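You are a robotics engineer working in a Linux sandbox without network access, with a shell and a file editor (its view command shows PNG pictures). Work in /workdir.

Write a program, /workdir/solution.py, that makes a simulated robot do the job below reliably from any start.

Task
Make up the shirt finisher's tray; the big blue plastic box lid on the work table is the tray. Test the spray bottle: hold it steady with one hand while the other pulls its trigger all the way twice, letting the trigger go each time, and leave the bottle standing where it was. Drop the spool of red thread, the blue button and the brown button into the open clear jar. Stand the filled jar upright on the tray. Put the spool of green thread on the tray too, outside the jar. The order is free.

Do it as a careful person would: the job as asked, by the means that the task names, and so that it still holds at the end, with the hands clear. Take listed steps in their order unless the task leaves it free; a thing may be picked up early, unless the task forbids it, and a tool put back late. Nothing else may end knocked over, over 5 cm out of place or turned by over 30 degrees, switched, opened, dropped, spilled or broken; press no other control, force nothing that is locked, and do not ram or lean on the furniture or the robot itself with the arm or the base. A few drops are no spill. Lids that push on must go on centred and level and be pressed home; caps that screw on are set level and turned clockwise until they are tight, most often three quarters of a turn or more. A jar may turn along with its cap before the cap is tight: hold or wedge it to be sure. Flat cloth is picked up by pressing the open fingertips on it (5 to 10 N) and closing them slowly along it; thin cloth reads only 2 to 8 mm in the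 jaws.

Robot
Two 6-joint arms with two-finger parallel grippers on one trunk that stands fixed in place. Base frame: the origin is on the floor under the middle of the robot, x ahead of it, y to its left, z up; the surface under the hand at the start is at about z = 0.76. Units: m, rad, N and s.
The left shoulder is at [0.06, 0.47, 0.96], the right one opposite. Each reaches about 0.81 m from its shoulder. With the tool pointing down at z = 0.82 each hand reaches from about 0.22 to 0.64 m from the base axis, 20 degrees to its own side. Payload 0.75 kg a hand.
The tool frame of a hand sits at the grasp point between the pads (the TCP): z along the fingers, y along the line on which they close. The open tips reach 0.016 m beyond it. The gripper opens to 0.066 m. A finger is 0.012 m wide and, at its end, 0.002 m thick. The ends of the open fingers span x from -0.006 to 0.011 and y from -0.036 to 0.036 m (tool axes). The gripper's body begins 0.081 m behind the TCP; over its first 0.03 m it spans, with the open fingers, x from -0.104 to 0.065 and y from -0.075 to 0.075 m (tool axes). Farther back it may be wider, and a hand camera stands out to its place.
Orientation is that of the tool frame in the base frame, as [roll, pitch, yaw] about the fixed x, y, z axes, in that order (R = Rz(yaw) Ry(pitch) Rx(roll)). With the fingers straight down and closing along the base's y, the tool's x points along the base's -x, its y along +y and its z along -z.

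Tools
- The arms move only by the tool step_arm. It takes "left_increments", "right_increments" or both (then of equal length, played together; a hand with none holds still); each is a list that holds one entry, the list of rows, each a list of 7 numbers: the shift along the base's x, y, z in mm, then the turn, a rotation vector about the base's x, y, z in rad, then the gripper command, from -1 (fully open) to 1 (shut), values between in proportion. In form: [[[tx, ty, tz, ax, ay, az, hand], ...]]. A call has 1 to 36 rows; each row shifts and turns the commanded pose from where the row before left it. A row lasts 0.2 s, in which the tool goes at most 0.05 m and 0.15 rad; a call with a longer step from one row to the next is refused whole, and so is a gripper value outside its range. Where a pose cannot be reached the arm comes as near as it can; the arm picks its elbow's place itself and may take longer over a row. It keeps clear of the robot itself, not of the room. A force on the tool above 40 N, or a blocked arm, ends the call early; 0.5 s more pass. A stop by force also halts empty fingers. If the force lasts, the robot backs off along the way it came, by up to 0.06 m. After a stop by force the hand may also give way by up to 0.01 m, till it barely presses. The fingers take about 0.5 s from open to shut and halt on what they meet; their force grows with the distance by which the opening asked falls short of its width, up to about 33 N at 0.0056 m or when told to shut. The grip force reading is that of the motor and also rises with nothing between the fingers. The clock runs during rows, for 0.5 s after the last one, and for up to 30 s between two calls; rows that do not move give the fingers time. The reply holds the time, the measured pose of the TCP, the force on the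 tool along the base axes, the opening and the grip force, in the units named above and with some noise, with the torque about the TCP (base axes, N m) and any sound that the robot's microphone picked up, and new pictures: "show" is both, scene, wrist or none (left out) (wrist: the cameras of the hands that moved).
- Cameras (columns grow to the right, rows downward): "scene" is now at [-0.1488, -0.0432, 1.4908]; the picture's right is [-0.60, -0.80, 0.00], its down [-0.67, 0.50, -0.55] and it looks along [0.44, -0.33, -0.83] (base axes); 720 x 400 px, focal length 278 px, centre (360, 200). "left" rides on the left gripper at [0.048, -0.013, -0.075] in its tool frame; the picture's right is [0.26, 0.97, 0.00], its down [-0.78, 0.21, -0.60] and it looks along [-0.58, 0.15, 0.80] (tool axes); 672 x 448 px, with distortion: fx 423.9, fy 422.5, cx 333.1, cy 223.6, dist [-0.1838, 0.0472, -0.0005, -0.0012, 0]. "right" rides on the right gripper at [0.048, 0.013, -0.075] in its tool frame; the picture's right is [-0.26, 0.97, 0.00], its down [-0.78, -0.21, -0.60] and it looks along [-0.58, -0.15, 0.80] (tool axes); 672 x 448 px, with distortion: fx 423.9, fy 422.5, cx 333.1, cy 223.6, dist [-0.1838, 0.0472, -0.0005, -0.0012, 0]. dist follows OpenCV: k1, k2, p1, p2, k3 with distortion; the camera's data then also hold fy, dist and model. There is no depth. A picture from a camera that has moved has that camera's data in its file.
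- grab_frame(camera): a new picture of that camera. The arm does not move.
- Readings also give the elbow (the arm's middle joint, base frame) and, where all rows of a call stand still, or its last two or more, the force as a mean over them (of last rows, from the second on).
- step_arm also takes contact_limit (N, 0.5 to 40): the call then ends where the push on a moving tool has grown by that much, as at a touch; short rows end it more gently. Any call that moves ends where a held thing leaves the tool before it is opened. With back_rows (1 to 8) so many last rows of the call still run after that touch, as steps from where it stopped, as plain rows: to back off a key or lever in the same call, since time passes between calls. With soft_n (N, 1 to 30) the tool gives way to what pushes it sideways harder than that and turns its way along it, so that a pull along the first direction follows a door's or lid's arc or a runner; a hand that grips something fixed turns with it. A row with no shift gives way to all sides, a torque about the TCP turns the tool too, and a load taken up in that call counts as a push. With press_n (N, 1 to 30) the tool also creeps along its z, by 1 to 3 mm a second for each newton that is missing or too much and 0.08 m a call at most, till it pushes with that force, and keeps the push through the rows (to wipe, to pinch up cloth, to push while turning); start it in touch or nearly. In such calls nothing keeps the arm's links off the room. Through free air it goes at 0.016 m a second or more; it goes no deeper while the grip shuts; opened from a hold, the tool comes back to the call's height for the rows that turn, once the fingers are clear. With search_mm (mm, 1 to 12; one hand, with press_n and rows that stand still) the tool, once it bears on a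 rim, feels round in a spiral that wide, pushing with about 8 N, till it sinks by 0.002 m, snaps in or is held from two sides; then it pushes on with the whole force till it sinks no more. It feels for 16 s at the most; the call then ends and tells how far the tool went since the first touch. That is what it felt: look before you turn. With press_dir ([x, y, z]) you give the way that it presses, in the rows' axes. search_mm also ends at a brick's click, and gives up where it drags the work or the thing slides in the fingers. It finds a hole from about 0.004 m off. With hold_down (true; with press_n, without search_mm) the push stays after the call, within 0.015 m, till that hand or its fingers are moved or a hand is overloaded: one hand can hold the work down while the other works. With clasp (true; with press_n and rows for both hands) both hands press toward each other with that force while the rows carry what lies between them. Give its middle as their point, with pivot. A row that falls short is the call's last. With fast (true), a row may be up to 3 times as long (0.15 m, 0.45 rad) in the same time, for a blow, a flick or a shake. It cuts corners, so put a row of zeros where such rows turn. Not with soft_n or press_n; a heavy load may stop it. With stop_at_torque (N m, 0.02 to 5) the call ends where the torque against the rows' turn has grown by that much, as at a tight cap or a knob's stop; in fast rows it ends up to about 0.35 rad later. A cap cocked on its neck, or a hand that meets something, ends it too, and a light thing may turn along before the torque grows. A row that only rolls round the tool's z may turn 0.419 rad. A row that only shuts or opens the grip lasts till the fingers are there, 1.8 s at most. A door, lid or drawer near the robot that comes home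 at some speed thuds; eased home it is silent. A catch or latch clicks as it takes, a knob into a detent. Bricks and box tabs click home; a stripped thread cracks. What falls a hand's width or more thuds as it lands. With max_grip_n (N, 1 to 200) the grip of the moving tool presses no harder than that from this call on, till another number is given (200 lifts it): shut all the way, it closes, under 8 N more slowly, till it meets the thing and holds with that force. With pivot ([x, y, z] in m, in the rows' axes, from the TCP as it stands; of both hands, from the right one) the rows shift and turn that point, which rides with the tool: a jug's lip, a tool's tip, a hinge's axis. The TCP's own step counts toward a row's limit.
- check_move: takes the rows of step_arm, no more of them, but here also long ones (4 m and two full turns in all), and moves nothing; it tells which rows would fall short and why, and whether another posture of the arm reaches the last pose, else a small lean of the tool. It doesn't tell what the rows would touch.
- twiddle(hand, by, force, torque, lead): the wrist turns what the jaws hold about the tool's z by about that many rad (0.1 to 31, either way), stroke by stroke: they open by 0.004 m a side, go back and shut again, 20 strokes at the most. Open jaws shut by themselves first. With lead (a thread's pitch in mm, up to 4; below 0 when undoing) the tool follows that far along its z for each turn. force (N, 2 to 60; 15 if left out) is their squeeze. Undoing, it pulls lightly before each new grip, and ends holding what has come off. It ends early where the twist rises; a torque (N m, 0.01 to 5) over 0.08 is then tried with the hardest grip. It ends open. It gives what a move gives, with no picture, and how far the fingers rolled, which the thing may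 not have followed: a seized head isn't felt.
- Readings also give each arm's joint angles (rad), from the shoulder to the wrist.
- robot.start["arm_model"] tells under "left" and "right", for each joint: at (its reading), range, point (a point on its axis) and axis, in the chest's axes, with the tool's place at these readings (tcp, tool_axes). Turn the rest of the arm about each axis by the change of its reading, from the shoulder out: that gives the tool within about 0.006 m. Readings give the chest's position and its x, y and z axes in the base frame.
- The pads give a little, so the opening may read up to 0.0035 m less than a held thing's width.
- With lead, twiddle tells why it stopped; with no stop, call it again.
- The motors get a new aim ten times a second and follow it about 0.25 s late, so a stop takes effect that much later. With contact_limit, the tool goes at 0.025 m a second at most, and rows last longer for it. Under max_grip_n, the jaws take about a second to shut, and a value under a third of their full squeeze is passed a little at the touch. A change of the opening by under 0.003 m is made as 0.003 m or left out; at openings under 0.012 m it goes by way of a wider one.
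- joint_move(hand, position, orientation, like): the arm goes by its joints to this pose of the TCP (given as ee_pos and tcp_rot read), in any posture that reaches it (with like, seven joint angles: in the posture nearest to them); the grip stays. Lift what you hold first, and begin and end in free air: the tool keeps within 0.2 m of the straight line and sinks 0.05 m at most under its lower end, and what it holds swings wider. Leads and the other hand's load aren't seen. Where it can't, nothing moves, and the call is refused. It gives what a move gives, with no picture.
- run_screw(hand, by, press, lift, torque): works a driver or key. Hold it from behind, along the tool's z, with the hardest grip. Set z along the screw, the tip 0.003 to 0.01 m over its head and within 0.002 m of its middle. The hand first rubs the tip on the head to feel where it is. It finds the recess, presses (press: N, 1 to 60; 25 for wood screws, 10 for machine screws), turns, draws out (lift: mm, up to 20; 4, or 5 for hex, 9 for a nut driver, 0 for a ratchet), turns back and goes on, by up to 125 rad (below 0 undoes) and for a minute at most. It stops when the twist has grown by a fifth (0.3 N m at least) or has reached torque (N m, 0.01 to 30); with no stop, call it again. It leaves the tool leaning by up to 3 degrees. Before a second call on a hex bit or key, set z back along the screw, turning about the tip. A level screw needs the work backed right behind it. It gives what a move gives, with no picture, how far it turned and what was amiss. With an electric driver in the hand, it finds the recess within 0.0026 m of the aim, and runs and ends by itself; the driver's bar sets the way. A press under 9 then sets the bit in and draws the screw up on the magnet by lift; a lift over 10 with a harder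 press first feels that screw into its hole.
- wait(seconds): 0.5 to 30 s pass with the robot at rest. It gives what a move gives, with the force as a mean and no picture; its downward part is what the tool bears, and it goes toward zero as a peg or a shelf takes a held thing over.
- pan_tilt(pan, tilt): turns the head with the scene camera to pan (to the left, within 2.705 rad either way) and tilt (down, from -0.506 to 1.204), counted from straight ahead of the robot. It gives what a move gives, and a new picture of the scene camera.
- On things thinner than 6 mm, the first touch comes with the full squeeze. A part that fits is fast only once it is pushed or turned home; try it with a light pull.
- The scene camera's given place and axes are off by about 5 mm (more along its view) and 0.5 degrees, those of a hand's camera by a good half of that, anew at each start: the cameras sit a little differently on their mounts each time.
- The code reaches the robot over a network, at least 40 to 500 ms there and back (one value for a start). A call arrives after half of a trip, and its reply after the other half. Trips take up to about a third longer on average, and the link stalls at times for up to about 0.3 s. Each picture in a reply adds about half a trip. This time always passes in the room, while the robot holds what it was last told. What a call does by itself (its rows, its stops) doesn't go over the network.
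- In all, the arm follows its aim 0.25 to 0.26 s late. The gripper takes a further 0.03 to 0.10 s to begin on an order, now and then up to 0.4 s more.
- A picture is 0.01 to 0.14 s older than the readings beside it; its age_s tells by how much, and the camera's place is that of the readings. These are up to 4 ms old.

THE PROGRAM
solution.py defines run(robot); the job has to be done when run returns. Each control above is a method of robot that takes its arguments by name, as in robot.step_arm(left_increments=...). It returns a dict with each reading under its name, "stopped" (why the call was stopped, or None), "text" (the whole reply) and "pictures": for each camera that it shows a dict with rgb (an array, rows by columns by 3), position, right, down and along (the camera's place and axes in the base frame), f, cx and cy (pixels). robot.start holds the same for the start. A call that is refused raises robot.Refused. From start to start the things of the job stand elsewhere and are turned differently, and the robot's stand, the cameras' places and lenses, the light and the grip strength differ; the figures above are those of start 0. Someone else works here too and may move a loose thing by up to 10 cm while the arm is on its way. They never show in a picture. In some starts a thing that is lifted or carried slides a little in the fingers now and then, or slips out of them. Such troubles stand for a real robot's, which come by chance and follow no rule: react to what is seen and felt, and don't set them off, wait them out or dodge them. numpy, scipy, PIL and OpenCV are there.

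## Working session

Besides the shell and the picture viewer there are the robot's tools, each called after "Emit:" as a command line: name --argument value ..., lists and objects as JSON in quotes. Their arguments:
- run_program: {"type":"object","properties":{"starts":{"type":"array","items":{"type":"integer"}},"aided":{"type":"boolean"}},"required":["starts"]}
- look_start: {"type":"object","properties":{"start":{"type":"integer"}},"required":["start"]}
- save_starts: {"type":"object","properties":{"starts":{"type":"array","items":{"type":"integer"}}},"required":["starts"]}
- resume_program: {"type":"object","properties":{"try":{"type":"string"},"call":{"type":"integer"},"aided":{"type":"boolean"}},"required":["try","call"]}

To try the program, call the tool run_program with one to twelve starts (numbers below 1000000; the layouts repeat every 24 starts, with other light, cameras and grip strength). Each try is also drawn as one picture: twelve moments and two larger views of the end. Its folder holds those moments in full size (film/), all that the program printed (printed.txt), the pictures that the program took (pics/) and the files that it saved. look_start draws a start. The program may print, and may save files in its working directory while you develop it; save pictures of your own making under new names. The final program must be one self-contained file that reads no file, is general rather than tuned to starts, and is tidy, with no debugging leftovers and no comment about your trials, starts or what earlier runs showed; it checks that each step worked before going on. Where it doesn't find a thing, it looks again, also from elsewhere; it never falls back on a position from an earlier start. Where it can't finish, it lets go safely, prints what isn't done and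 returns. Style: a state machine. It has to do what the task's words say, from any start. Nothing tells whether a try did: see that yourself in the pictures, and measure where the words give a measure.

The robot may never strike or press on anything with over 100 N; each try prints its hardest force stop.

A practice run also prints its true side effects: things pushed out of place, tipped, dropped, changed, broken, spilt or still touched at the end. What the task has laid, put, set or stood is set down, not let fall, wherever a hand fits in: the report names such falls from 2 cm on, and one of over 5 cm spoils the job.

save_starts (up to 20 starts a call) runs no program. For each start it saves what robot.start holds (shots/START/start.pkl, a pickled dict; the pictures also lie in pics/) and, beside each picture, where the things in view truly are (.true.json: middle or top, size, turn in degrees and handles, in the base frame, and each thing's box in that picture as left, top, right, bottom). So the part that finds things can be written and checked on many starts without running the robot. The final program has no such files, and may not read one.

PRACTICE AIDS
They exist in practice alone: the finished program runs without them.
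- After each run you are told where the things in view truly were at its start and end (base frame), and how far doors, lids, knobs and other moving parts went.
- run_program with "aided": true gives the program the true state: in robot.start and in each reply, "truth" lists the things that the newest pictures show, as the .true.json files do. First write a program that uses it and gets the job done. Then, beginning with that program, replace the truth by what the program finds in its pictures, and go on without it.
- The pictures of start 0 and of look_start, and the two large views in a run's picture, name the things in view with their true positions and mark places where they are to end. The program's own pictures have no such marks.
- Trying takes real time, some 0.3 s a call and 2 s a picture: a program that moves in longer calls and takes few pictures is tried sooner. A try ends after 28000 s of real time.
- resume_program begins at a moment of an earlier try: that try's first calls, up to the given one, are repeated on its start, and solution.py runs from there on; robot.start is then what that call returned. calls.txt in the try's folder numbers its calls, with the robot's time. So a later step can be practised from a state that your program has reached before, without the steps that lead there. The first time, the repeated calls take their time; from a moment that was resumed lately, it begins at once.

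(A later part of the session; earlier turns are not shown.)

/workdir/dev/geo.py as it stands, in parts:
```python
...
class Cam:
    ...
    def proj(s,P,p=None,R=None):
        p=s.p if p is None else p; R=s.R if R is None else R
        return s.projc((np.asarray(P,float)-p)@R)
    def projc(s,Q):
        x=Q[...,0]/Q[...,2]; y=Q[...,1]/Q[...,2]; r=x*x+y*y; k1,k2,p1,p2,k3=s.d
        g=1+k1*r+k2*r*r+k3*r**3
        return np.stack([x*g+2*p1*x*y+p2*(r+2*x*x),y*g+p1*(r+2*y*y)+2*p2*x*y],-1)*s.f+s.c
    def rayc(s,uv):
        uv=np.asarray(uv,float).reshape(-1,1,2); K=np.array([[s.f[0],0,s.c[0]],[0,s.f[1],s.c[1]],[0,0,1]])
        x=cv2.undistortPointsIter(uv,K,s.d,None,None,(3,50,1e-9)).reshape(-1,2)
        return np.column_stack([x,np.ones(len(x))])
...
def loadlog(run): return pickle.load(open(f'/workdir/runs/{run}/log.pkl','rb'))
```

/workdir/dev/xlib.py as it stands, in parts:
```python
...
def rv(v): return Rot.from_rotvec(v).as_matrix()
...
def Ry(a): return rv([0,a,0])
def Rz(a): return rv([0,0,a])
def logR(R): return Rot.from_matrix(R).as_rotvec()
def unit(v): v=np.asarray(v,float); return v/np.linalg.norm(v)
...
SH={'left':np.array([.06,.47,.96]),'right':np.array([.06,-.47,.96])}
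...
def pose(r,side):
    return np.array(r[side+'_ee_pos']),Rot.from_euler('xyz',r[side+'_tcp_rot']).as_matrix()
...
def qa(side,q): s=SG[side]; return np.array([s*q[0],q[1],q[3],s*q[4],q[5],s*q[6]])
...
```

View /workdir/dev/m.png

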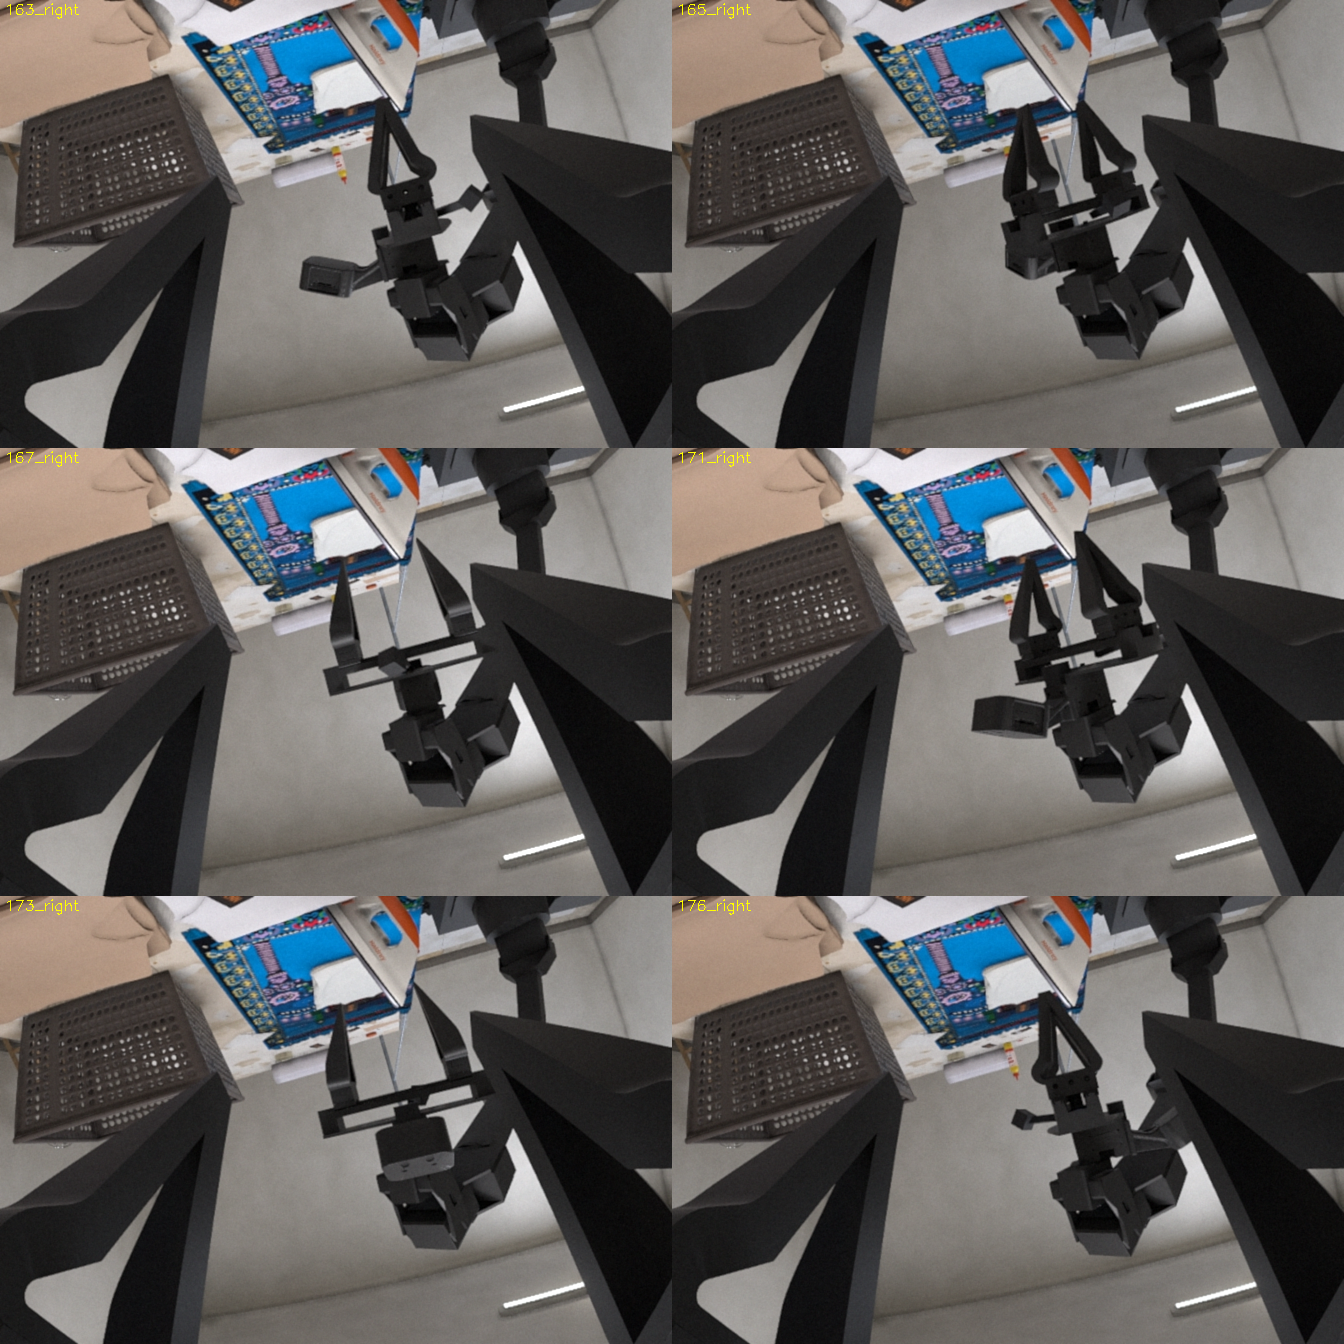

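View /workdir/dev/m2.png

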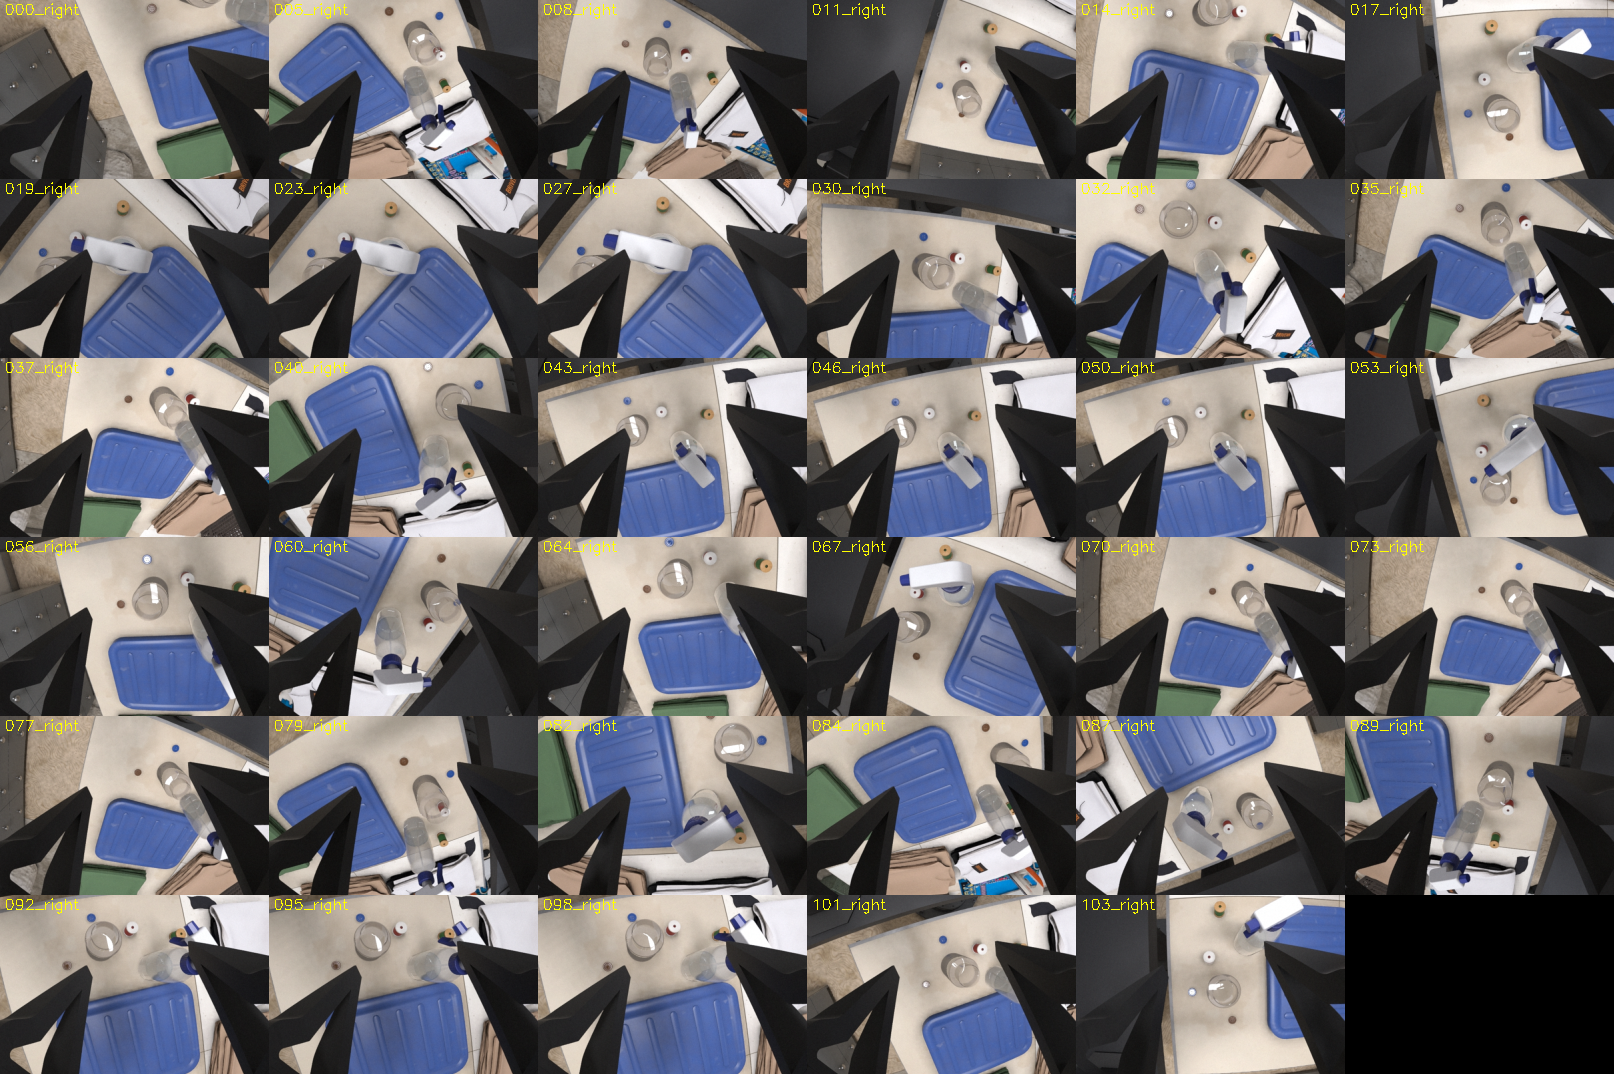

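```bash
cd /workdir/dev && cat > ba.py <<'E'
from geo import *
import sys
from scipy.optimize import least_squares
from scipy.sparse import lil_matrix
from scipy.sparse.csgraph import connected_components
from scipy.sparse import coo_matrix
def views(L):
    V=[];last=None
    for i,(n,k,r) in enumerate(L):
        if 'left_ee_pos' in r: last=r
        for side in ('left','right'):
            if side in r.get('pictures',{}):
                c=Cam(r['pictures'][side]); c.side=side; c.i=i; c.q=qa(side,last[side+'_joint angles']); c.tp,c.tR=pose(last,side); c.F=np.array(last[side+'_ft_force']); c.M=np.array(last[side+'_moment']); c.gap=last[side+'_finger_gap']
                c.cmd=k['cmd'][side] if k else (c.tp,c.tR)
                V.append(c)
    return V
def tri(cs,uvs,poses=None):
    A=np.zeros((3,3));b=np.zeros(3)
    for c,uv in zip(cs,uvs):
        d=unit(c.R2@c.rayc(uv)[0]); M=np.eye(3)-np.outer(d,d); A+=M; b+=M@c.p2
    return np.linalg.solve(A+1e-9*np.eye(3),b),np.linalg.eigvalsh(A)[0]
if __name__=='__main__':
    run=sys.argv[1]; L=loadlog(run); V=views(L)
    masks={}
    for side in ('left','right'):
        g=np.array([c.rgb.max(2) for c in V if c.side==side]); m=(np.percentile(g,90,axis=0)<75).astype(np.uint8)
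        masks[side]=255-255*cv2.dilate(m,np.ones((9,9)))
    sift=cv2.SIFT_create(1500,contrastThreshold=.015,enable_precise_upscale=True)
    for c in V:
        kp,de=sift.detectAndCompute(cv2.cvtColor(c.rgb,cv2.COLOR_RGB2GRAY),masks[c.side])
        c.uv=np.array([k.pt for k in kp]); de=np.sqrt(de/de.sum(1,keepdims=True)); c.de=de.astype(np.float32); c.rc=c.rayc(c.uv); c.p2=c.p.copy(); c.R2=c.R.copy()
    print([len(c.uv) for c in V])
    pairs=[]
    for i,a in enumerate(V):
        for j in range(i):
            b=V[j]; S=a.de@b.de.T; k=S.argmax(1); s=np.partition(S,-2,axis=1); d1=np.sqrt(2-2*s[:,-1]+1e-6); d2=np.sqrt(2-2*s[:,-2]+1e-6)
            ok=(d1<.78*d2)&(S.argmax(0)[k]==np.arange(len(k))); ia=np.where(ok)[0]; ib=k[ok]
            if len(ia)>=5: pairs.append((i,j,ia,ib))
    print(len(pairs))
    def epi(a,b,ia,ib):
        da=a.rc[ia]@a.R2.T; db=b.rc[ib]@b.R2.T; da/=np.linalg.norm(da,axis=1)[:,None]; db/=np.linalg.norm(db,axis=1)[:,None]
        t=unit(b.p2-a.p2); na=np.cross(t,da); nb=np.cross(t,db)
        return (na*db).sum(1)/np.sqrt((na**2).sum(1)+(nb**2).sum(1)+1e-9)
    pickle.dump((V,pairs),open(f'/tmp/{run}.pkl','wb'))
E
time python3 ba.py 005_start0; python3 ba.py 005_start1
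```

```text
[1340, 1263, 1103, 1222, 575, 1058, 691, 829, 828, 794, 983, 899, 1351, 1353, 841, 923, 959, 897, 669, 661, 835, 806, 791, 1364, 1355, 1363, 839, 900, 970, 1100, 829, 717, 692, 657, 1042, 635, 536, 589, 670, 804, 543, 749, 779, 747, 656, 688, 612, 730, 602, 627, 662, 596, 572, 497, 737, 790, 1372, 1391, 1359, 1379, 1351, 1358]
1890
[1322, 1348, 876, 1154, 466, 965, 406, 588, 582, 483, 1004, 695, 1250, 1355, 664, 663, 650, 618, 443, 644, 626, 646, 646, 1238, 1327, 1271, 781, 532, 780, 731, 692, 618, 636, 663, 949, 570, 522, 615, 642, 881, 550, 660, 789, 669, 610, 618, 571, 743, 522, 583, 630, 566, 600, 442, 765, 850, 1375, 1367, 1378, 1377, 1373, 1353]
1890
real	0m11.621s
user	0m18.218s
sys	0m1.361s
```

```bash
cd /workdir/dev && cat > ba2.py <<'E'
from ba import *
import scipy.sparse as sp
def skew(v):
    o=np.zeros(v.shape[:-1]+(3,3)); o[...,0,1]=-v[...,2]; o[...,0,2]=v[...,1]; o[...,1,0]=v[...,2]; o[...,1,2]=-v[...,0]; o[...,2,0]=-v[...,1]; o[...,2,1]=v[...,0]; return o
def bundle(V,X,ci,pi,xy,Xprior,Xw,sig,iters=8,w0=None):
    n=len(V); m=len(X)
    for it in range(iters):
        P=np.array([c.p2 for c in V]); R=np.array([c.R2 for c in V])
        D=X[pi]-P[ci]; Q=np.einsum('nij,ni->nj',R[ci],D); z=np.maximum(Q[:,2],.02)
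        r=(Q[:,:2]/z[:,None]-xy)*420
        J=np.zeros((len(r),2,3)); J[:,0,0]=J[:,1,1]=420/z; J[:,:,2]=-420*Q[:,:2]/z[:,None]**2
        JX=J@R[ci].transpose(0,2,1); JC=np.concatenate([-JX,JX@skew(D)],2)
        e=np.linalg.norm(r,axis=1); w=(Q[:,2]>.02)/(1+(e/sig)**2)/sig**2
        if w0 is not None: w=w*w0
        U=np.zeros((n,6,6)); np.add.at(U,ci,w[:,None,None]*JC.transpose(0,2,1)@JC); gc=np.zeros((n,6)); np.add.at(gc,ci,w[:,None]*np.einsum('nij,ni->nj',JC,r))
        Vv=np.zeros((m,3,3)); np.add.at(Vv,pi,w[:,None,None]*JX.transpose(0,2,1)@JX); gx=np.zeros((m,3)); np.add.at(gx,pi,w[:,None]*np.einsum('nij,ni->nj',JX,r))
        Vv+=np.eye(3)*(Xw+10)[:,None,None]; gx+=Xw[:,None]*(X-Xprior)
        pw=np.array([1/.03**2]*3+[1/.1**2]*3)
        for k,c in enumerate(V): U[k]+=np.diag(pw); gc[k]+=pw*np.r_[c.p2-c.p,logR(c.R2@c.R.T)]
        Wb=w[:,None,None]*JC.transpose(0,2,1)@JX
        rows=(ci[:,None,None]*6+np.arange(6)[None,:,None]+np.zeros((1,1,3),int)).ravel(); cols=(pi[:,None,None]*3+np.arange(3)[None,None,:]+np.zeros((1,6,1),int)).ravel()
        Wm=sp.csr_matrix((Wb.ravel(),(rows,cols)),shape=(6*n,3*m)); Vi=sp.bsr_matrix((np.linalg.inv(Vv),np.arange(m),np.arange(m+1))).tocsr()
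        S=sp.block_diag(list(U)).toarray()-(Wm@Vi@Wm.T).toarray()
        dc=-np.linalg.solve(S,gc.ravel()-Wm@(Vi@gx.ravel())); dx=-(Vi@(gx.ravel()+Wm.T@dc)).reshape(-1,3)
        X+=dx
        for c,d in zip(V,dc.reshape(-1,6)): c.p2=c.p2+d[:3]; c.R2=rv(d[3:])@c.R2
    print('sig',sig,'median',np.median(e).round(2),'inl',(e<1).mean().round(2),'n',len(e))
    return e,np.sqrt(np.diag(np.linalg.inv(S))).reshape(-1,6)
def tracks(V,good):
    off=np.cumsum([0]+[len(c.uv) for c in V]); a=np.concatenate([off[i]+ia for i,j,ia,ib in good]); b=np.concatenate([off[j]+ib for i,j,ia,ib in good])
    nc,lab=connected_components(coo_matrix((np.ones(len(a)),(a,b)),shape=(off[-1],)*2),directed=False)
    cam=np.repeat(np.arange(len(V)),np.diff(off)); rc=np.vstack([c.rc for c in V])
    order=np.argsort(lab); X=[];ci=[];pi=[];xy=[]
    for g in np.split(order,np.where(np.diff(lab[order]))[0]+1):
        if len(g)<3 or len(set(cam[g]))<len(g)*.7: continue
        A=np.zeros((3,3));B=np.zeros(3)
        for k in g:
            c=V[cam[k]]; d=unit(c.R2@rc[k]); M=np.eye(3)-np.outer(d,d); A+=M; B+=M@c.p2
        if np.linalg.eigvalsh(A)[0]<.01: continue
        x=np.linalg.solve(A,B)
        if min((x-V[cam[k]].p2)@V[cam[k]].R2[:,2] for k in g)<.1: continue
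        ci+=list(cam[g]); pi+=[len(X)]*len(g); xy+=list(rc[g,:2]); X.append(x)
    return np.array(X),np.array(ci),np.array(pi),np.array(xy)
if __name__=='__main__':
    run=sys.argv[1]; V,pairs=pickle.load(open(f'/tmp/{run}.pkl','rb'))
    good=[]
    for i,j,ia,ib in pairs:
        a,b=V[i],V[j]; k=np.linalg.norm(a.uv[ia]-b.uv[ib],axis=1)>2; ia,ib=ia[k],ib[k]
        if len(ia)<10: continue
        da=a.rc[ia]@a.R2.T; db=b.rc[ib]@b.R2.T; da/=np.linalg.norm(da,axis=1)[:,None]; db/=np.linalg.norm(db,axis=1)[:,None]
        if np.linalg.norm(a.p-b.p)>.03:
            t=unit(b.p2-a.p2); na=np.cross(t,da); nb=np.cross(t,db); e=(na*db).sum(1)/np.sqrt((na**2).sum(1)+(nb**2).sum(1)+1e-9)
            k=np.abs(e)<.1; ia,ib=ia[k],ib[k]
        if len(ia)<10: continue
        E,m=cv2.findEssentialMat(a.rc[ia,:2],b.rc[ib,:2],np.eye(3),cv2.RANSAC,.99,1/420)
        if m is None or m.sum()<10: continue
        good.append((i,j,ia[m.ravel()>0],ib[m.ravel()>0]))
    print(len(good))
    for rnd in range(3):
        X,ci,pi,xy=tracks(V,good)
        for sig in ((15,6,2,.7) if rnd==0 else (1.5,.5)): e,sd=bundle(V,X,ci,pi,xy,X.copy(),np.zeros(len(X)),sig)
        good=[]
        for i,j,ia,ib in pairs:
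            a,b=V[i],V[j]; da=a.rc[ia]@a.R2.T; db=b.rc[ib]@b.R2.T; da/=np.linalg.norm(da,axis=1)[:,None]; db/=np.linalg.norm(db,axis=1)[:,None]
            t=unit(b.p2-a.p2); na=np.cross(t,da); nb=np.cross(t,db); ee=(na*db).sum(1)/np.sqrt((na**2).sum(1)+(nb**2).sum(1)+1e-9)
            k=(np.abs(ee)<(3,1.2,1)[rnd]/420)&(np.linalg.norm(a.uv[ia]-b.uv[ib],axis=1)>2)
            if k.sum()>3: good.append((i,j,ia[k],ib[k]))
    print(np.bincount(ci[e<1],minlength=len(V)))
    pickle.dump((V,X,ci,pi,xy,e),open(f'/tmp/{run}_b.pkl','wb'))
E
time python3 ba2.py 005_start0; python3 ba2.py 005_start1
```

```text
557
sig 15 median 0.96 inl 0.52 n 6943
sig 6 median 0.67 inl 0.63 n 6943
sig 2 median 0.51 inl 0.71 n 6943
sig 0.7 median 0.37 inl 0.72 n 6943
sig 1.5 median 0.58 inl 0.66 n 8582
sig 0.5 median 0.4 inl 0.66 n 8582
sig 1.5 median 0.46 inl 0.76 n 7555
sig 0.5 median 0.32 inl 0.75 n 7555
[ 30 127 117 144  21 158  71  78  77  65  76  99 115 125  73 130 137 101  24  55  39  91  35 144 176 139  42  55  74 117  56  65  67  56  87  20  90  94  91
 153  68 139 129 144 132 152  86  67  90 125 125 106  79  84  73 155  60  60  63  60  61  60]
566
sig 15 median 0.58 inl 0.66 n 8332
sig 6 median 0.4 inl 0.74 n 8332
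sig 2 median 0.31 inl 0.79 n 8332
sig 0.7 median 0.24 inl 0.8 n 8332
sig 1.5 median 0.36 inl 0.74 n 9797
sig 0.5 median 0.26 inl 0.74 n 9797
sig 1.5 median 0.29 inl 0.83 n 8754
sig 0.5 median 0.22 inl 0.82 n 8754
[  6 346  81 249  36 372  34  57  63  60 176 121 245 321  61 132 137 115  26 109  21 126  76 320 351 322  37  45  66  95  66 170 157 159 196 117  64  96  72
 110  59 117 131 118  81 114  60  74  78  90 107 102  72  68  56 113  59  63  66  52  51  61]
real	0m13.438s
user	0m14.288s
sys	0m0.176s
```

```bash
cd /workdir/dev && cat > ba3.py <<'E'
from ba2 import *
import json
def truth(s):
    T={}
    for c in ['scene','right','left']:
        for t in json.load(open(f'/workdir/shots/{s%24}/pics/000_{c}.true.json'))['things']: T[(t['name'],tuple(t['centre']))]=t
    return list(T.values())
def circle_fit(c,P,r,span):
    # best-scoring circle of radius r at the height of P, as seen from c
    g=cv2.GaussianBlur(c.rgb.astype(np.float32),(0,0),.7); th=np.linspace(0,2*np.pi,40,endpoint=False); u=np.c_[np.cos(th),np.sin(th),0*th]
    best=None; P=np.array(P,float)
    for step,n in ((.001,span),(.00025,5),(.00006,5)):
        d=np.array([[i,j,0] for i in range(-n,n+1) for j in range(-n,n+1)])*step
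        def S(rr):
            uv=c.proj(P+d[:,None]+rr*u,c.p2,c.R2).astype(np.float32); return cv2.remap(g,uv[...,0],uv[...,1],cv2.INTER_LINEAR)
        s=np.sqrt(np.linalg.norm(S(r+.0008)-S(r-.0008),axis=2)).mean(1); P=P+d[s.argmax()]
    return P,s.max()
if __name__=='__main__':
    run=sys.argv[1]; V,X,ci,pi,xy,e=pickle.load(open(f'/tmp/{run}_b.pkl','rb'))
    k=e<1.5; ci,pi,xy=ci[k],pi[k],xy[k]
    A=[(np.array([*t['centre'][:2],.7635 if t['name']=='button' else .803]),.011 if t['name']=='button' else .014) for t in truth(int(run.split('start')[1])) if t['name'] in('button','thread spool')]
    for span in (16,4):
        ac=[];ap=[];axy=[]
        for k,c in enumerate(V):
            for j,(P,r) in enumerate(A):
                Q=(P-c.p2)@c.R2
                if Q[2]<.1 or np.hypot(*Q[:2])>Q[2]: continue
                uv=c.projc(Q)
                if not(15<uv[0]<657 and 15<uv[1]<433): continue
                F,s=circle_fit(c,P,r,span)
                if s>6.3: Q=(F-c.p2)@c.R2; ac.append(k); ap.append(len(X)+j); axy.append(Q[:2]/Q[2])
        XX=np.vstack([X,[a for a,r in A]]); Xp=XX.copy(); Xw=np.r_[np.zeros(len(X)),np.full(len(A),1/.0003**2)]
        for sig in (8,3,1,.4): e,sd=bundle(V,XX,np.r_[ci,ac],np.r_[pi,ap],np.vstack([xy,axy]),Xp,Xw,sig,w0=np.r_[np.ones(len(ci)),np.full(len(ac),5)])
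        X=XX[:len(X)]; print('anchor',np.median(e[len(ci):]),len(ac),(XX[len(X):]-[a for a,r in A])*1000)
    for c,s in zip(V,sd):
        dR=c.R2@c.R.T; tp=c.p2+dR@(c.tp-c.p); c.sd=s
        print(c.i,c.side[0],c.q.round(2),'d',((tp-c.tp)*1000).round(1),'rot',np.degrees(logR(dR)).round(1),'tool',np.degrees(c.tR.T@logR(dR)).round(1),'sd',(s[:3].max()*1000).round(1))
    pickle.dump(V,open(f'/workdir/dev/{run}_true.pkl','wb'))
E
time python3 ba3.py 005_start0; python3 ba3.py 005_start1 | tail -64 | cut -c1-140 | sed -n '1,64p' | awk 'NR%3==0'
```

```text
sig 8 median 0.32 inl 0.95 n 6301
sig 3 median 0.31 inl 0.96 n 6301
sig 1 median 0.28 inl 0.94 n 6301
sig 0.4 median 0.22 inl 0.91 n 6301
anchor 0.1067225040459337 116 [[ 0.0303  0.0064  0.1239]
 [ 0.071   0.0552 -0.1582]
 [-0.0702  0.0324  0.0734]
 [-0.0166 -0.0612 -0.0815]]
sig 8 median 0.32 inl 0.95 n 6300
sig 3 median 0.31 inl 0.96 n 6300
sig 1 median 0.28 inl 0.94 n 6300
sig 0.4 median 0.22 inl 0.91 n 6300
anchor 0.11807012570464091 115 [[ 0.0738 -0.0237  0.0827]
 [ 0.0613  0.0788 -0.156 ]
 [-0.0782  0.023   0.0882]
 [-0.0439 -0.0463 -0.0574]]
0 l [ 0.   -0.07  1.6  -0.    1.62  0.  ] d [6.2 0.3 0.1] rot [-2.8 -1.   2.7] tool [ 2.8 -1.  -2.6] sd 10.9
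0 r [ 0.38 -0.13  1.66  0.    1.62  0.38] d [-7.8 -1.6  8.7] rot [ 1.5  1.9 -1.8] tool [-1.5  1.9  1.8] sd 1.4
4 r [ 0.31 -0.12  1.53  0.09  1.76 -0.98] d [-1.  -6.   8.7] rot [ 1.6  1.9 -1.5] tool [-2.2 -1.2  1.5] sd 1.6
6 r [ 0.9  -0.41  1.7   0.02  1.77  0.12] d [-4.7 -8.4  8.5] rot [ 0.3  2.5 -1.3] tool [-1.9  1.5  1.5] sd 1.6
8 r [1.18 0.08 1.16 0.09 1.66 2.17] d [-5.2 -3.9  9.1] rot [-0.6  2.6 -1. ] tool [2.2 0.8 1.6] sd 1.7
10 r [ 0.39  0.5   0.71  0.28  2.19 -0.08] d [-1.5 -9.6 12.1] rot [ 0.9  1.9 -0.7] tool [-1.9  0.9  0.6] sd 1.6
12 r [ 0.87 -0.18  1.75  0.26  1.07  2.17] d [-3.9 -1.8  9.7] rot [ 0.5  3.  -1.4] tool [1.8 0.6 2.8] sd 1.4
14 r [0.61 0.48 0.9  0.52 1.69 1.22] d [-3.9 -6.4 13.8] rot [ 0.6  2.5 -0.6] tool [0.3 2.2 1.4] sd 1.4
17 r [0.61 0.49 0.89 0.52 1.69 1.22] d [-4.4 -6.5 13.6] rot [ 0.6  2.4 -0.6] tool [0.3 2.1 1.4] sd 1.4
20 r [0.61 0.52 0.89 0.52 1.69 1.22] d [-3.9 -6.4 13.9] rot [ 0.6  2.4 -0.7] tool [0.3 2.2 1.4] sd 1.4
22 r [ 0.36 -0.07  1.67  0.42  1.88 -0.02] d [-1.3 -6.3 13. ] rot [ 1.1  2.1 -1.2] tool [-2.3  0.9  1.1] sd 1.5
24 r [ 0.7   0.18  1.28  0.17  1.86 -0.09] d [-1.2 -8.4 11.8] rot [ 0.5  2.3 -1.4] tool [-2.2  1.   1.3] sd 1.4
26 r [ 0.71 -0.32  1.7  -0.05  1.72 -0.07] d [-5.1 -6.6  8.4] rot [ 0.9  2.3 -1.6] tool [-2.2  1.2  1.6] sd 1.6
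28 r [ 0.35 -0.44  1.82  0.09  1.72 -0.25] d [-5.6 -4.4  8.5] rot [ 1.7  1.9 -1.5] tool [-2.4  0.5  1.6] sd 1.6
30 r [ 0.76  0.16  1.25 -0.32  1.83 -0.78] d [-0.7 -6.9  8.9] rot [ 0.9  2.  -2. ] tool [-2.6 -0.4  1.4] sd 1.5
32 r [0.76 0.33 0.88 0.37 2.05 0.82] d [-3.  -9.2 12.8] rot [ 0.1  2.2 -0.5] tool [-0.5  2.1  0.8] sd 1.6
35 r [0.76 0.33 0.87 0.38 2.05 0.82] d [-2.6 -9.4 12.8] rot [ 0.   2.2 -0.5] tool [-0.4  2.1  0.7] sd 1.6
38 r [0.75 0.36 0.88 0.38 2.04 0.82] d [-2.6 -9.  13.1] rot [ 0.1  2.2 -0.5] tool [-0.5  2.1  0.8] sd 1.6
40 r [0.74 0.35 1.01 0.36 1.5  2.31] d [-2.2 -2.2 12.3] rot [ 0.5  2.7 -0.8] tool [2.1 0.6 1.8] sd 1.5
42 r [0.86 0.12 1.38 0.03 1.87 0.73] d [-4.6 -5.7 11.8] rot [ 0.2  2.2 -1.7] tool [-0.8  2.4  1.2] sd 1.4
45 r [ 0.57  0.52  0.71 -0.2   1.98 -1.84] d [ 4.2 -5.8  8.3] rot [ 1.3  2.  -1.5] tool [-0.8 -2.5  1.1] sd 1.6
48 r [0.81 0.14 1.29 0.04 1.86 0.72] d [-5.7 -5.8 10.3] rot [ 0.4  2.2 -1.5] tool [-0.7  2.3  1.3] sd 1.4
50 r [0.5  0.62 0.59 0.58 1.94 1.67] d [-3.  -5.5 14.7] rot [ 0.5  2.1 -0.1] tool [1.2 1.6 0.8] sd 1.5
52 r [ 0.33 -0.39  1.64  0.05  1.95 -0.27] d [-5.  -4.3  9.1] rot [ 1.5  1.8 -1.2] tool [-2.3  0.5  1.1] sd 1.8
55 r [ 0.33 -0.42  1.64  0.04  1.96 -0.27] d [-5.4 -3.9  9. ] rot [ 1.5  1.8 -1.2] tool [-2.3  0.5  1.1] sd 1.8
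58 r [ 0.32 -0.39  1.66  0.04  1.95 -0.28] d [-5.2 -4.1  8.9] rot [ 1.6  1.8 -1.2] tool [-2.4  0.5  1.1] sd 1.7
60 r [ 0.24 -0.11  1.63 -0.04  1.7  -1.25] d [-0.1 -4.5  9.2] rot [ 1.8  1.6 -1.9] tool [-1.9 -1.8  1.7] sd 1.6
62 r [ 0.92  0.52  0.85 -0.49  2.   -0.86] d [ 0.4 -7.1  9. ] rot [ 0.7  1.8 -2. ] tool [-2.5 -0.5  1.1] sd 1.4
64 r [ 0.17  0.39  0.81  0.01  1.99 -1.32] d [-0.4 -6.6  9.4] rot [ 1.8  1.5 -1.1] tool [-1.7 -1.7  1. ] sd 1.8
66 r [ 0.8   0.52  0.65 -0.42  1.8  -2.32] d [ 2.7 -2.2  7.1] rot [ 1.1  2.2 -1.6] tool [ 0.2 -2.5  1.5] sd 1.6
68 r [ 0.69 -0.3   1.87 -0.26  1.45 -1.13] d [-0.3 -6.6  7.3] rot [ 1.3  2.2 -2.3] tool [-2.2 -1.3  2.2] sd 1.4
70 r [0.39 0.4  1.06 0.51 1.99 0.39] d [-1.4 -8.5 14.5] rot [ 0.9  2.1 -0.8] tool [-1.6  1.7  0.8] sd 1.4
73 r [0.39 0.4  1.05 0.51 2.   0.39] d [-1.7 -8.2 14.6] rot [ 0.9  2.1 -0.7] tool [-1.5  1.7  0.8] sd 1.4
76 r [0.38 0.43 1.06 0.5  1.99 0.38] d [-1.6 -8.3 14.5] rot [ 0.9  2.1 -0.8] tool [-1.6  1.6  0.8] sd 1.4
78 r [ 0.45 -0.27  1.72  0.34  1.81  0.48] d [-5.2 -4.  11.9] rot [ 1.   2.2 -1.1] tool [-1.4  1.9  1.3] sd 1.6
80 r [ 0.61 -0.21  1.77  0.45  1.22  1.85] d [-4.1 -0.9 12.2] rot [ 1.2  2.8 -1. ] tool [1.5 1.5 2.4] sd 1.5
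84 l [-0.76  0.44  0.86  0.24  1.68  1.5 ] d [-3.1 -0.6  1.5] rot [-3.4 -0.5  1.9] tool [-1.9 -2.  -2.7] sd 1.3
86 l [-0.69  0.45  0.78 -0.06  1.74  1.05] d [-3.7 -0.6  3.1] rot [-3.3 -0.1  2.3] tool [-1.  -2.9 -2.6] sd 1.3
88 l [-0.52  0.47  0.79 -0.25  1.81  1.25] d [-2.7 -0.3  3.1] rot [-2.9 -0.2  2.8] tool [-1.7 -2.7 -2.4] sd 1.3
90 l [-0.8  -0.08  1.55 -0.05  1.43  0.38] d [-6.2 -3.   2.4] rot [-3.5  0.3  2.7] tool [ 0.9 -3.  -3.1] sd 1.2
92 l [-1.09  0.4   0.97 -0.    1.8   0.1 ] d [-7.7 -4.1  0.6] rot [-3.   0.6  2.6] tool [ 1.7 -2.6 -2.5] sd 1.2
94 l [-1.16  0.1   1.2  -0.08  1.65 -0.48] d [-8.9 -5.   3.1] rot [-3.1  1.2  2.5] tool [ 2.8 -1.4 -2.7] sd 1.4
97 l [-1.17  0.07  1.19 -0.07  1.66 -0.48] d [-9.  -4.9  3. ] rot [-3.1  1.3  2.4] tool [ 2.8 -1.4 -2.7] sd 1.4
100 l [-1.17  0.1   1.19 -0.08  1.66 -0.49] d [-9.1 -5.   3.1] rot [-3.   1.2  2.5] tool [ 2.8 -1.4 -2.7] sd 1.4
102 l [-0.56  0.3   1.02 -0.1   1.84  0.8 ] d [-4.  -1.4  1.7] rot [-3.  -0.6  2.7] tool [-0.2 -3.2 -2.4] sd 1.3
104 l [-1.02 -0.11  1.43  0.05  1.76  0.05] d [-8.4 -4.5  0.6] rot [-3.3  0.4  2.3] tool [ 1.8 -2.5 -2.5] sd 1.4
106 l [-0.98  0.04  1.5   0.32  1.28  1.34] d [-5.4 -0.7  0.3] rot [-4.   0.6  1.9] tool [-1.7 -2.2 -3.5] sd 1.2
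109 l [-1.2   0.57  0.42 -0.16  1.98 -1.52] d [-6.8 -6.5  4.5] rot [-2.7  1.2  2.2] tool [ 2.6  1.4 -2.1] sd 1.6
111 l [-0.89  0.36  0.95 -0.05  1.75  0.49] d [-6.7 -3.   2.2] rot [-3.1  0.2  2.5] tool [ 0.5 -3.  -2.6] sd 1.3
113 l [-1.01  0.08  1.41 -0.06  1.51  0.24] d [-7.5 -3.5  1.7] rot [-3.2  0.8  2.8] tool [ 1.3 -2.9 -3. ] sd 1.2
116 l [-1.01  0.05  1.41 -0.06  1.51  0.24] d [-7.7 -3.9  1.8] rot [-3.3  0.9  2.7] tool [ 1.3 -2.9 -3. ] sd 1.2
119 l [-1.02  0.08  1.42 -0.06  1.5   0.23] d [-7.5 -4.   1.8] rot [-3.2  0.8  2.9] tool [ 1.3 -2.9 -3. ] sd 1.2
121 l [-0.67  0.59  0.61 -0.01  1.94  0.58] d [-4.6 -1.6  1.8] rot [-3.1 -0.6  2.3] tool [ 0.4 -3.1 -2.3] sd 1.3
123 l [-0.78  0.57  0.65 -0.38  2.14 -0.21] d [-6.5 -4.3  3. ] rot [-2.3  0.   2.9] tool [ 2.4 -2.3 -1.8] sd 1.3
125 l [-1.27 -0.03  1.59  0.2   1.47 -0.67] d [-10.8  -5.2  -0. ] rot [-3.3  1.2  2.4] tool [ 2.8 -0.7 -3.1] sd 1.2
127 l [-0.55  0.21  1.13 -0.26  1.72  0.57] d [-4.1 -2.   3.1] rot [-3.  -0.2  2.9] tool [ 0.4 -3.3 -2.5] sd 1.3
131 r [ 0.34 -0.06  1.53  0.86  1.39 -1.27] d [  2.6 -11.9   7.5] rot [ 1.7  2.4 -0. ] tool [-1.5 -1.8  1.9] sd 2.3
133 r [ 0.34 -0.06  1.53  0.86  1.39 -1.27] d [  3.4 -12.    7.4] rot [1.8 2.4 0. ] tool [-1.6 -1.8  1.8] sd 2.4
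135 r [ 0.34 -0.06  1.53  0.86  1.39 -1.27] d [  2.5 -12.1   7.6] rot [ 1.8  2.4 -0. ] tool [-1.5 -1.8  1.9] sd 2.3
138 r [ 0.34 -0.06  1.53  0.86  1.39 -1.27] d [  3.3 -12.4   7.7] rot [1.7 2.4 0. ] tool [-1.6 -1.7  1.8] sd 2.5
140 r [ 0.34 -0.06  1.53  0.86  1.39 -1.27] d [  3.9 -12.    7.6] rot [1.7 2.4 0.1] tool [-1.6 -1.7  1.8] sd 2.4
142 r [ 0.34 -0.06  1.53  0.86  1.39 -1.27] d [  3.6 -12.6   6.6] rot [1.8 2.4 0. ] tool [-1.6 -1.8  1.9] sd 2.5
0 l [ 0.   -0.04  1.38 -0.    1.82  0.  ] d [-3.3  0.5  9.1] rot [-1.7  0.3 -2.2] tool [1.7 0.3 2.2] sd 21.8
6 r [ 0.91 -0.41  1.72  0.02  1.78  0.12] d [ 1.3 -1.3  4.5] rot [-0.2 -0.6 -0.8] tool [ 0.6 -0.3  0.8] sd 1.4
12 r [ 0.87 -0.18  1.76  0.26  1.06  2.17] d [-2.3  0.4  3.4] rot [-0.4 -0.5 -0.5] tool [-0.5 -0.6  0.1] sd 1.2
20 r [0.6  0.52 0.92 0.52 1.68 1.21] d [-2.3 -0.9  2.7] rot [-0.8 -0.6 -0.7] tool [ 0.1 -1.   0.6] sd 1.1
26 r [ 0.71 -0.32  1.7  -0.04  1.72 -0.07] d [ 0.8 -1.4  4.6] rot [-0.3 -0.7 -0.8] tool [ 0.7 -0.2  0.8] sd 1.4
32 r [0.75 0.33 0.88 0.38 2.04 0.82] d [-0.4 -1.   3. ] rot [-0.6 -0.6 -0.9] tool [ 0.4 -0.7  0.9] sd 1.4
40 r [0.75 0.34 1.03 0.36 1.49 2.31] d [-2.9  0.4  3.4] rot [-0.7 -0.6 -0.7] tool [-0.8 -0.7  0.4] sd 1.3
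48 r [0.81 0.14 1.28 0.04 1.86 0.72] d [-0.5 -0.7  4.2] rot [-0.4 -0.9 -0.7] tool [ 0.4 -0.8  0.8] sd 1.2
55 r [ 0.32 -0.42  1.65  0.05  1.96 -0.28] d [ 0.4 -1.2  4.2] rot [-0.7 -0.5 -0.9] tool [ 0.8 -0.   0.9] sd 1.6
62 r [ 0.92  0.51  0.87 -0.49  1.99 -0.85] d [0.5 1.9 5.8] rot [-0.1 -1.  -0.7] tool [0.5 0.3 1. ] sd 1.2
68 r [ 0.69 -0.3   1.87 -0.26  1.45 -1.13] d [1.3 0.6 5.7] rot [-0.3 -0.6 -0.6] tool [0.4 0.6 0.6] sd 1.3
76 r [0.38 0.42 1.08 0.51 1.99 0.38] d [-0.4 -1.2  2.4] rot [-1.  -0.4 -0.6] tool [ 0.7 -0.5  0.9] sd 1.2
84 l [-0.77  0.43  0.87  0.24  1.68  1.5 ] d [-1.2  5.6  1.1] rot [-0.7  2.5 -1.4] tool [ 1.2 -2.4  1.3] sd 1.4
90 l [-0.8  -0.08  1.55 -0.05  1.43  0.39] d [-1.8  3.1  2.1] rot [-0.9  1.6 -1.3] tool [ 2.1 -0.3  0.8] sd 1.2
97 l [-1.17  0.07  1.19 -0.07  1.66 -0.49] d [1.  5.  3.7] rot [-0.1  1.5 -1.7] tool [1.3 1.3 1.3] sd 1.3
104 l [-1.02 -0.12  1.44  0.05  1.75  0.05] d [-1.1  4.2  2.2] rot [-0.5  2.  -1.6] tool [2.1 0.5 1.4] sd 1.3
111 l [-0.9   0.36  0.96 -0.05  1.75  0.48] d [-0.7  4.6  4.3] rot [-0.9  1.9 -1.7] tool [ 2.2 -0.5  1.5] sd 1.2
119 l [-1.02  0.07  1.43 -0.06  1.5   0.24] d [-0.6  4.4  3.2] rot [-0.6  1.9 -1.3] tool [ 2.1 -0.   1. ] sd 1.1
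125 l [-1.27 -0.02  1.58  0.2   1.48 -0.67] d [1.  5.4 1. ] rot [ 0.4  1.8 -0.9] tool [0.9 1.6 0.9] sd 1.1
133 r [ 0.34 -0.05  1.52  0.85  1.4  -1.26] d [-0.2 -0.9 -0. ] rot [-0.7  0.2 -0.3] tool [0.1 0.7 0.3] sd 1.8
140 r [ 0.34 -0.05  1.52  0.85  1.4  -1.26] d [-0.1 -1.2  0.2] rot [-0.7  0.2 -0.3] tool [0.1 0.7 0.3] sd 1.9
real	0m6.290s
user	0m6.210s
sys	0m0.961s
```

```bash
cd /workdir/dev && cat > fit1.py <<'E'
from ba2 import *
def chain(side,a):
    ax=[];pt=[]
    R=Rz(a[0]); ax.append(np.array([0,0,1.])); pt.append(SH[side]); ax.append(R[:,1]); pt.append(SH[side])
    R=R@Ry(a[1]); e=SH[side]+R@[.05955,0,.3]; ax.append(R[:,1]); pt.append(e)
    R=R@Ry(a[2]); w=e+R@[0,0,.3]; ax.append(R[:,2]); pt.append(w)
    R=R@Rz(a[3]); ax.append(R[:,1]); pt.append(w)
    R=R@Ry(a[4]); ax.append(R[:,2]); pt.append(w); R=R@Rz(a[5])
    return np.array(ax),np.array(pt),w+R[:,2]*.2,R,e,w
def torque(side,a):
    ax,pt,p,R,e,w=chain(side,a)
    ms=[(.8,SH[side]+.7*(e-SH[side]),2),(.32,e+.35*(w-e),3),(.41,e+.85*(w-e),4),(.12,w+.04*R[:,2],5),(.55,w+R@[-.01,0,.09],6)]
    return np.array([sum(ax[j]@np.cross(c-pt[j],[0,0,-9.81*m]) for m,c,n in ms if n>j) for j in range(6)])
for run in sys.argv[1:]:
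  V=pickle.load(open(f'{run}_true.pkl','rb'))
  for side in ('right','left'):
    W=[c for c in V if c.side==side and c.sd[:3].max()<.002]
    A=[];b=[]
    for c in W:
        ax,pt,p,R,e,w=chain(side,c.q); J=np.vstack([np.cross(ax,c.p-pt).T,ax.T]); M=np.zeros((6,6)); M[:3,:3]=R; M[3:,3:]=R
        t=torque(side,c.q)
        A.append(np.hstack([J,M,J*t,J*np.tanh(t/.02),np.vstack([np.hstack([np.eye(3),-skew(c.p-[.35,-.15,.76])]),np.hstack([np.zeros((3,3)),np.eye(3)])])])); b.append(np.r_[c.p2-c.p,logR(c.R2@c.R.T)])
    wt=np.tile([1/.0005]*3+[1/.0015]*3,len(W)); A=np.vstack(A)*wt[:,None]; b=np.concatenate(b)*wt
    for name,pr in (('off+mount',[.05]*6+[.003]*3+[.006]*3+[1e-9]*12),('+compl',[.05]*6+[.003]*3+[.006]*3+[.01]*6+[1e-9]*6),('+play',[.05]*6+[.003]*3+[.006]*3+[.01]*6+[.01]*6)):
        pr=np.r_[pr,[.0005]*3,[.003]*3]; x=np.linalg.solve(A.T@A+np.diag(1/pr**2),A.T@b); r=((A@x-b)/wt).reshape(-1,6)
        print(run,side,name,'rms',(r[:,:3].std(0)*1000).round(2),np.degrees(r[:,3:].std(0)).round(2),'off',np.degrees(x[:6]).round(2),'mount',(x[6:9]*1000).round(1),np.degrees(x[9:12]).round(2),'\n      compl',np.degrees(x[12:18]).round(2),'play',np.degrees(x[18:24]).round(2),'gauge',(x[24:27]*1000).round(1),np.degrees(x[27:]).round(2))
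E
python3 fit1.py 005_start0 005_start1
```

```text
005_start0 right off+mount rms [0.37 0.34 0.31] [0.06 0.04 0.03] off [-1.23 -0.15 -0.23  2.18  1.64  1.12] mount [ 5.4 -2.1 -5.9] [ 0.01 -0.08  0.06] 
      compl [ 0. -0. -0. -0. -0.  0.] play [ 0. -0. -0. -0. -0.  0.] gauge [1.4 0.8 0.8] [-0.04  0.01  0.47]
005_start0 right +compl rms [0.36 0.32 0.28] [0.06 0.04 0.03] off [-1.21 -0.07 -0.12  2.17  1.62  1.12] mount [ 5.5 -2.1 -6.1] [ 0.03 -0.11  0.06] 
      compl [ 0.   -0.01 -0.04 -0.29 -0.33  0.16] play [ 0. -0. -0. -0. -0.  0.] gauge [1.2 0.5 0.5] [-0.06  0.04  0.46]
005_start0 right +play rms [0.36 0.32 0.28] [0.06 0.04 0.03] off [-1.21 -0.05 -0.15  2.16  1.65  1.1 ] mount [ 5.5 -2.1 -6.1] [ 0.03 -0.11  0.06] 
      compl [ 0.   -0.01 -0.03 -0.18 -0.12  0.01] play [ 0.   -0.   -0.01 -0.02 -0.02  0.05] gauge [1.2 0.6 0.4] [-0.06  0.04  0.45]
005_start0 left off+mount rms [0.43 0.3  0.39] [0.05 0.03 0.04] off [ 0.21 -0.25  0.21 -1.91 -2.02 -2.28] mount [ 2.5 -2.  -1.5] [ 0.08 -0.07 -0.02] 
      compl [ 0.  0. -0. -0. -0.  0.] play [ 0. -0.  0. -0.  0.  0.] gauge [-0.8  1.1  0.3] [-0.29 -0.15  0.4 ]
005_start0 left +compl rms [0.43 0.3  0.39] [0.04 0.03 0.04] off [ 0.22 -0.27  0.34 -1.91 -2.02 -2.28] mount [ 2.5 -2.  -1.6] [ 0.08 -0.07 -0.02] 
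      compl [ 0.    0.   -0.04 -0.06 -0.03  0.13] play [ 0. -0.  0. -0.  0.  0.] gauge [-0.8  1.   0.3] [-0.29 -0.15  0.4 ]
005_start0 left +play rms [0.44 0.3  0.38] [0.04 0.03 0.04] off [ 0.23 -0.25  0.13 -1.93 -1.96 -2.29] mount [ 2.5 -2.  -1.5] [ 0.07 -0.06 -0.02] 
      compl [ 0.    0.01 -0.    0.07 -0.2   0.01] play [ 0.   -0.01  0.01 -0.02  0.05  0.1 ] gauge [-0.7  0.9  0.2] [-0.31 -0.18  0.39]
005_start1 right off+mount rms [0.83 0.69 0.56] [0.08 0.07 0.04] off [ 0.48 -0.16 -0.24 -0.88  0.06  0.75] mount [ 0.7 -1.5 -2.1] [-0.1  -0.11  0.06] 
      compl [ 0. -0.  0.  0. -0.  0.] play [ 0. -0. -0.  0. -0.  0.] gauge [-0.5 -0.1 -0.4] [-0.08  0.13 -0.27]
005_start1 right +compl rms [0.77 0.68 0.55] [0.08 0.06 0.04] off [ 0.48 -0.   -0.58 -0.86  0.07  0.76] mount [ 0.7 -1.4 -2.1] [-0.1  -0.13  0.05] 
      compl [ 0.   -0.02  0.08  0.05 -0.24  0.27] play [ 0. -0. -0.  0. -0.  0.] gauge [-0.8 -0.4 -0.4] [-0.1   0.13 -0.27]
005_start1 right +play rms [0.76 0.68 0.55] [0.08 0.06 0.04] off [ 0.49  0.02 -0.65 -0.87  0.09  0.74] mount [ 0.7 -1.4 -2.1] [-0.1  -0.12  0.05] 
      compl [ 0.   -0.02  0.1   0.03 -0.01 -0.01] play [ 0.    0.   -0.03  0.   -0.03  0.08] gauge [-0.8 -0.4 -0.5] [-0.09  0.12 -0.28]
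005_start1 left off+mount rms [0.3  0.26 0.3 ] [0.04 0.04 0.02] off [ 1.09 -0.64  0.42 -1.98  1.07  1.84] mount [-0.3 -1.9 -0.4] [-0.11 -0.43  0.05] 
      compl [ 0. -0.  0. -0. -0.  0.] play [ 0. -0.  0. -0. -0.  0.] gauge [ 0.4 -0.3 -0. ] [ 0.    0.25 -0.33]
005_start1 left +compl rms [0.3  0.26 0.29] [0.04 0.04 0.02] off [ 1.08 -0.62  0.24 -1.98  1.09  1.84] mount [-0.3 -1.9 -0.5] [-0.11 -0.43  0.05] 
      compl [ 0.   -0.    0.05 -0.08 -0.24  0.03] play [ 0. -0.  0. -0.  0.  0.] gauge [ 0.4 -0.3 -0. ] [ 0.    0.26 -0.32]
005_start1 left +play rms [0.3  0.25 0.29] [0.04 0.04 0.02] off [ 1.09 -0.59  0.17 -1.98  1.11  1.84] mount [-0.3 -1.9 -0.5] [-0.12 -0.43  0.05] 
      compl [ 0.   -0.    0.06  0.02 -0.3  -0.  ] play [ 0.   -0.02  0.01 -0.01  0.02  0.02] gauge [ 0.4 -0.3 -0.1] [-0.    0.25 -0.33]
```

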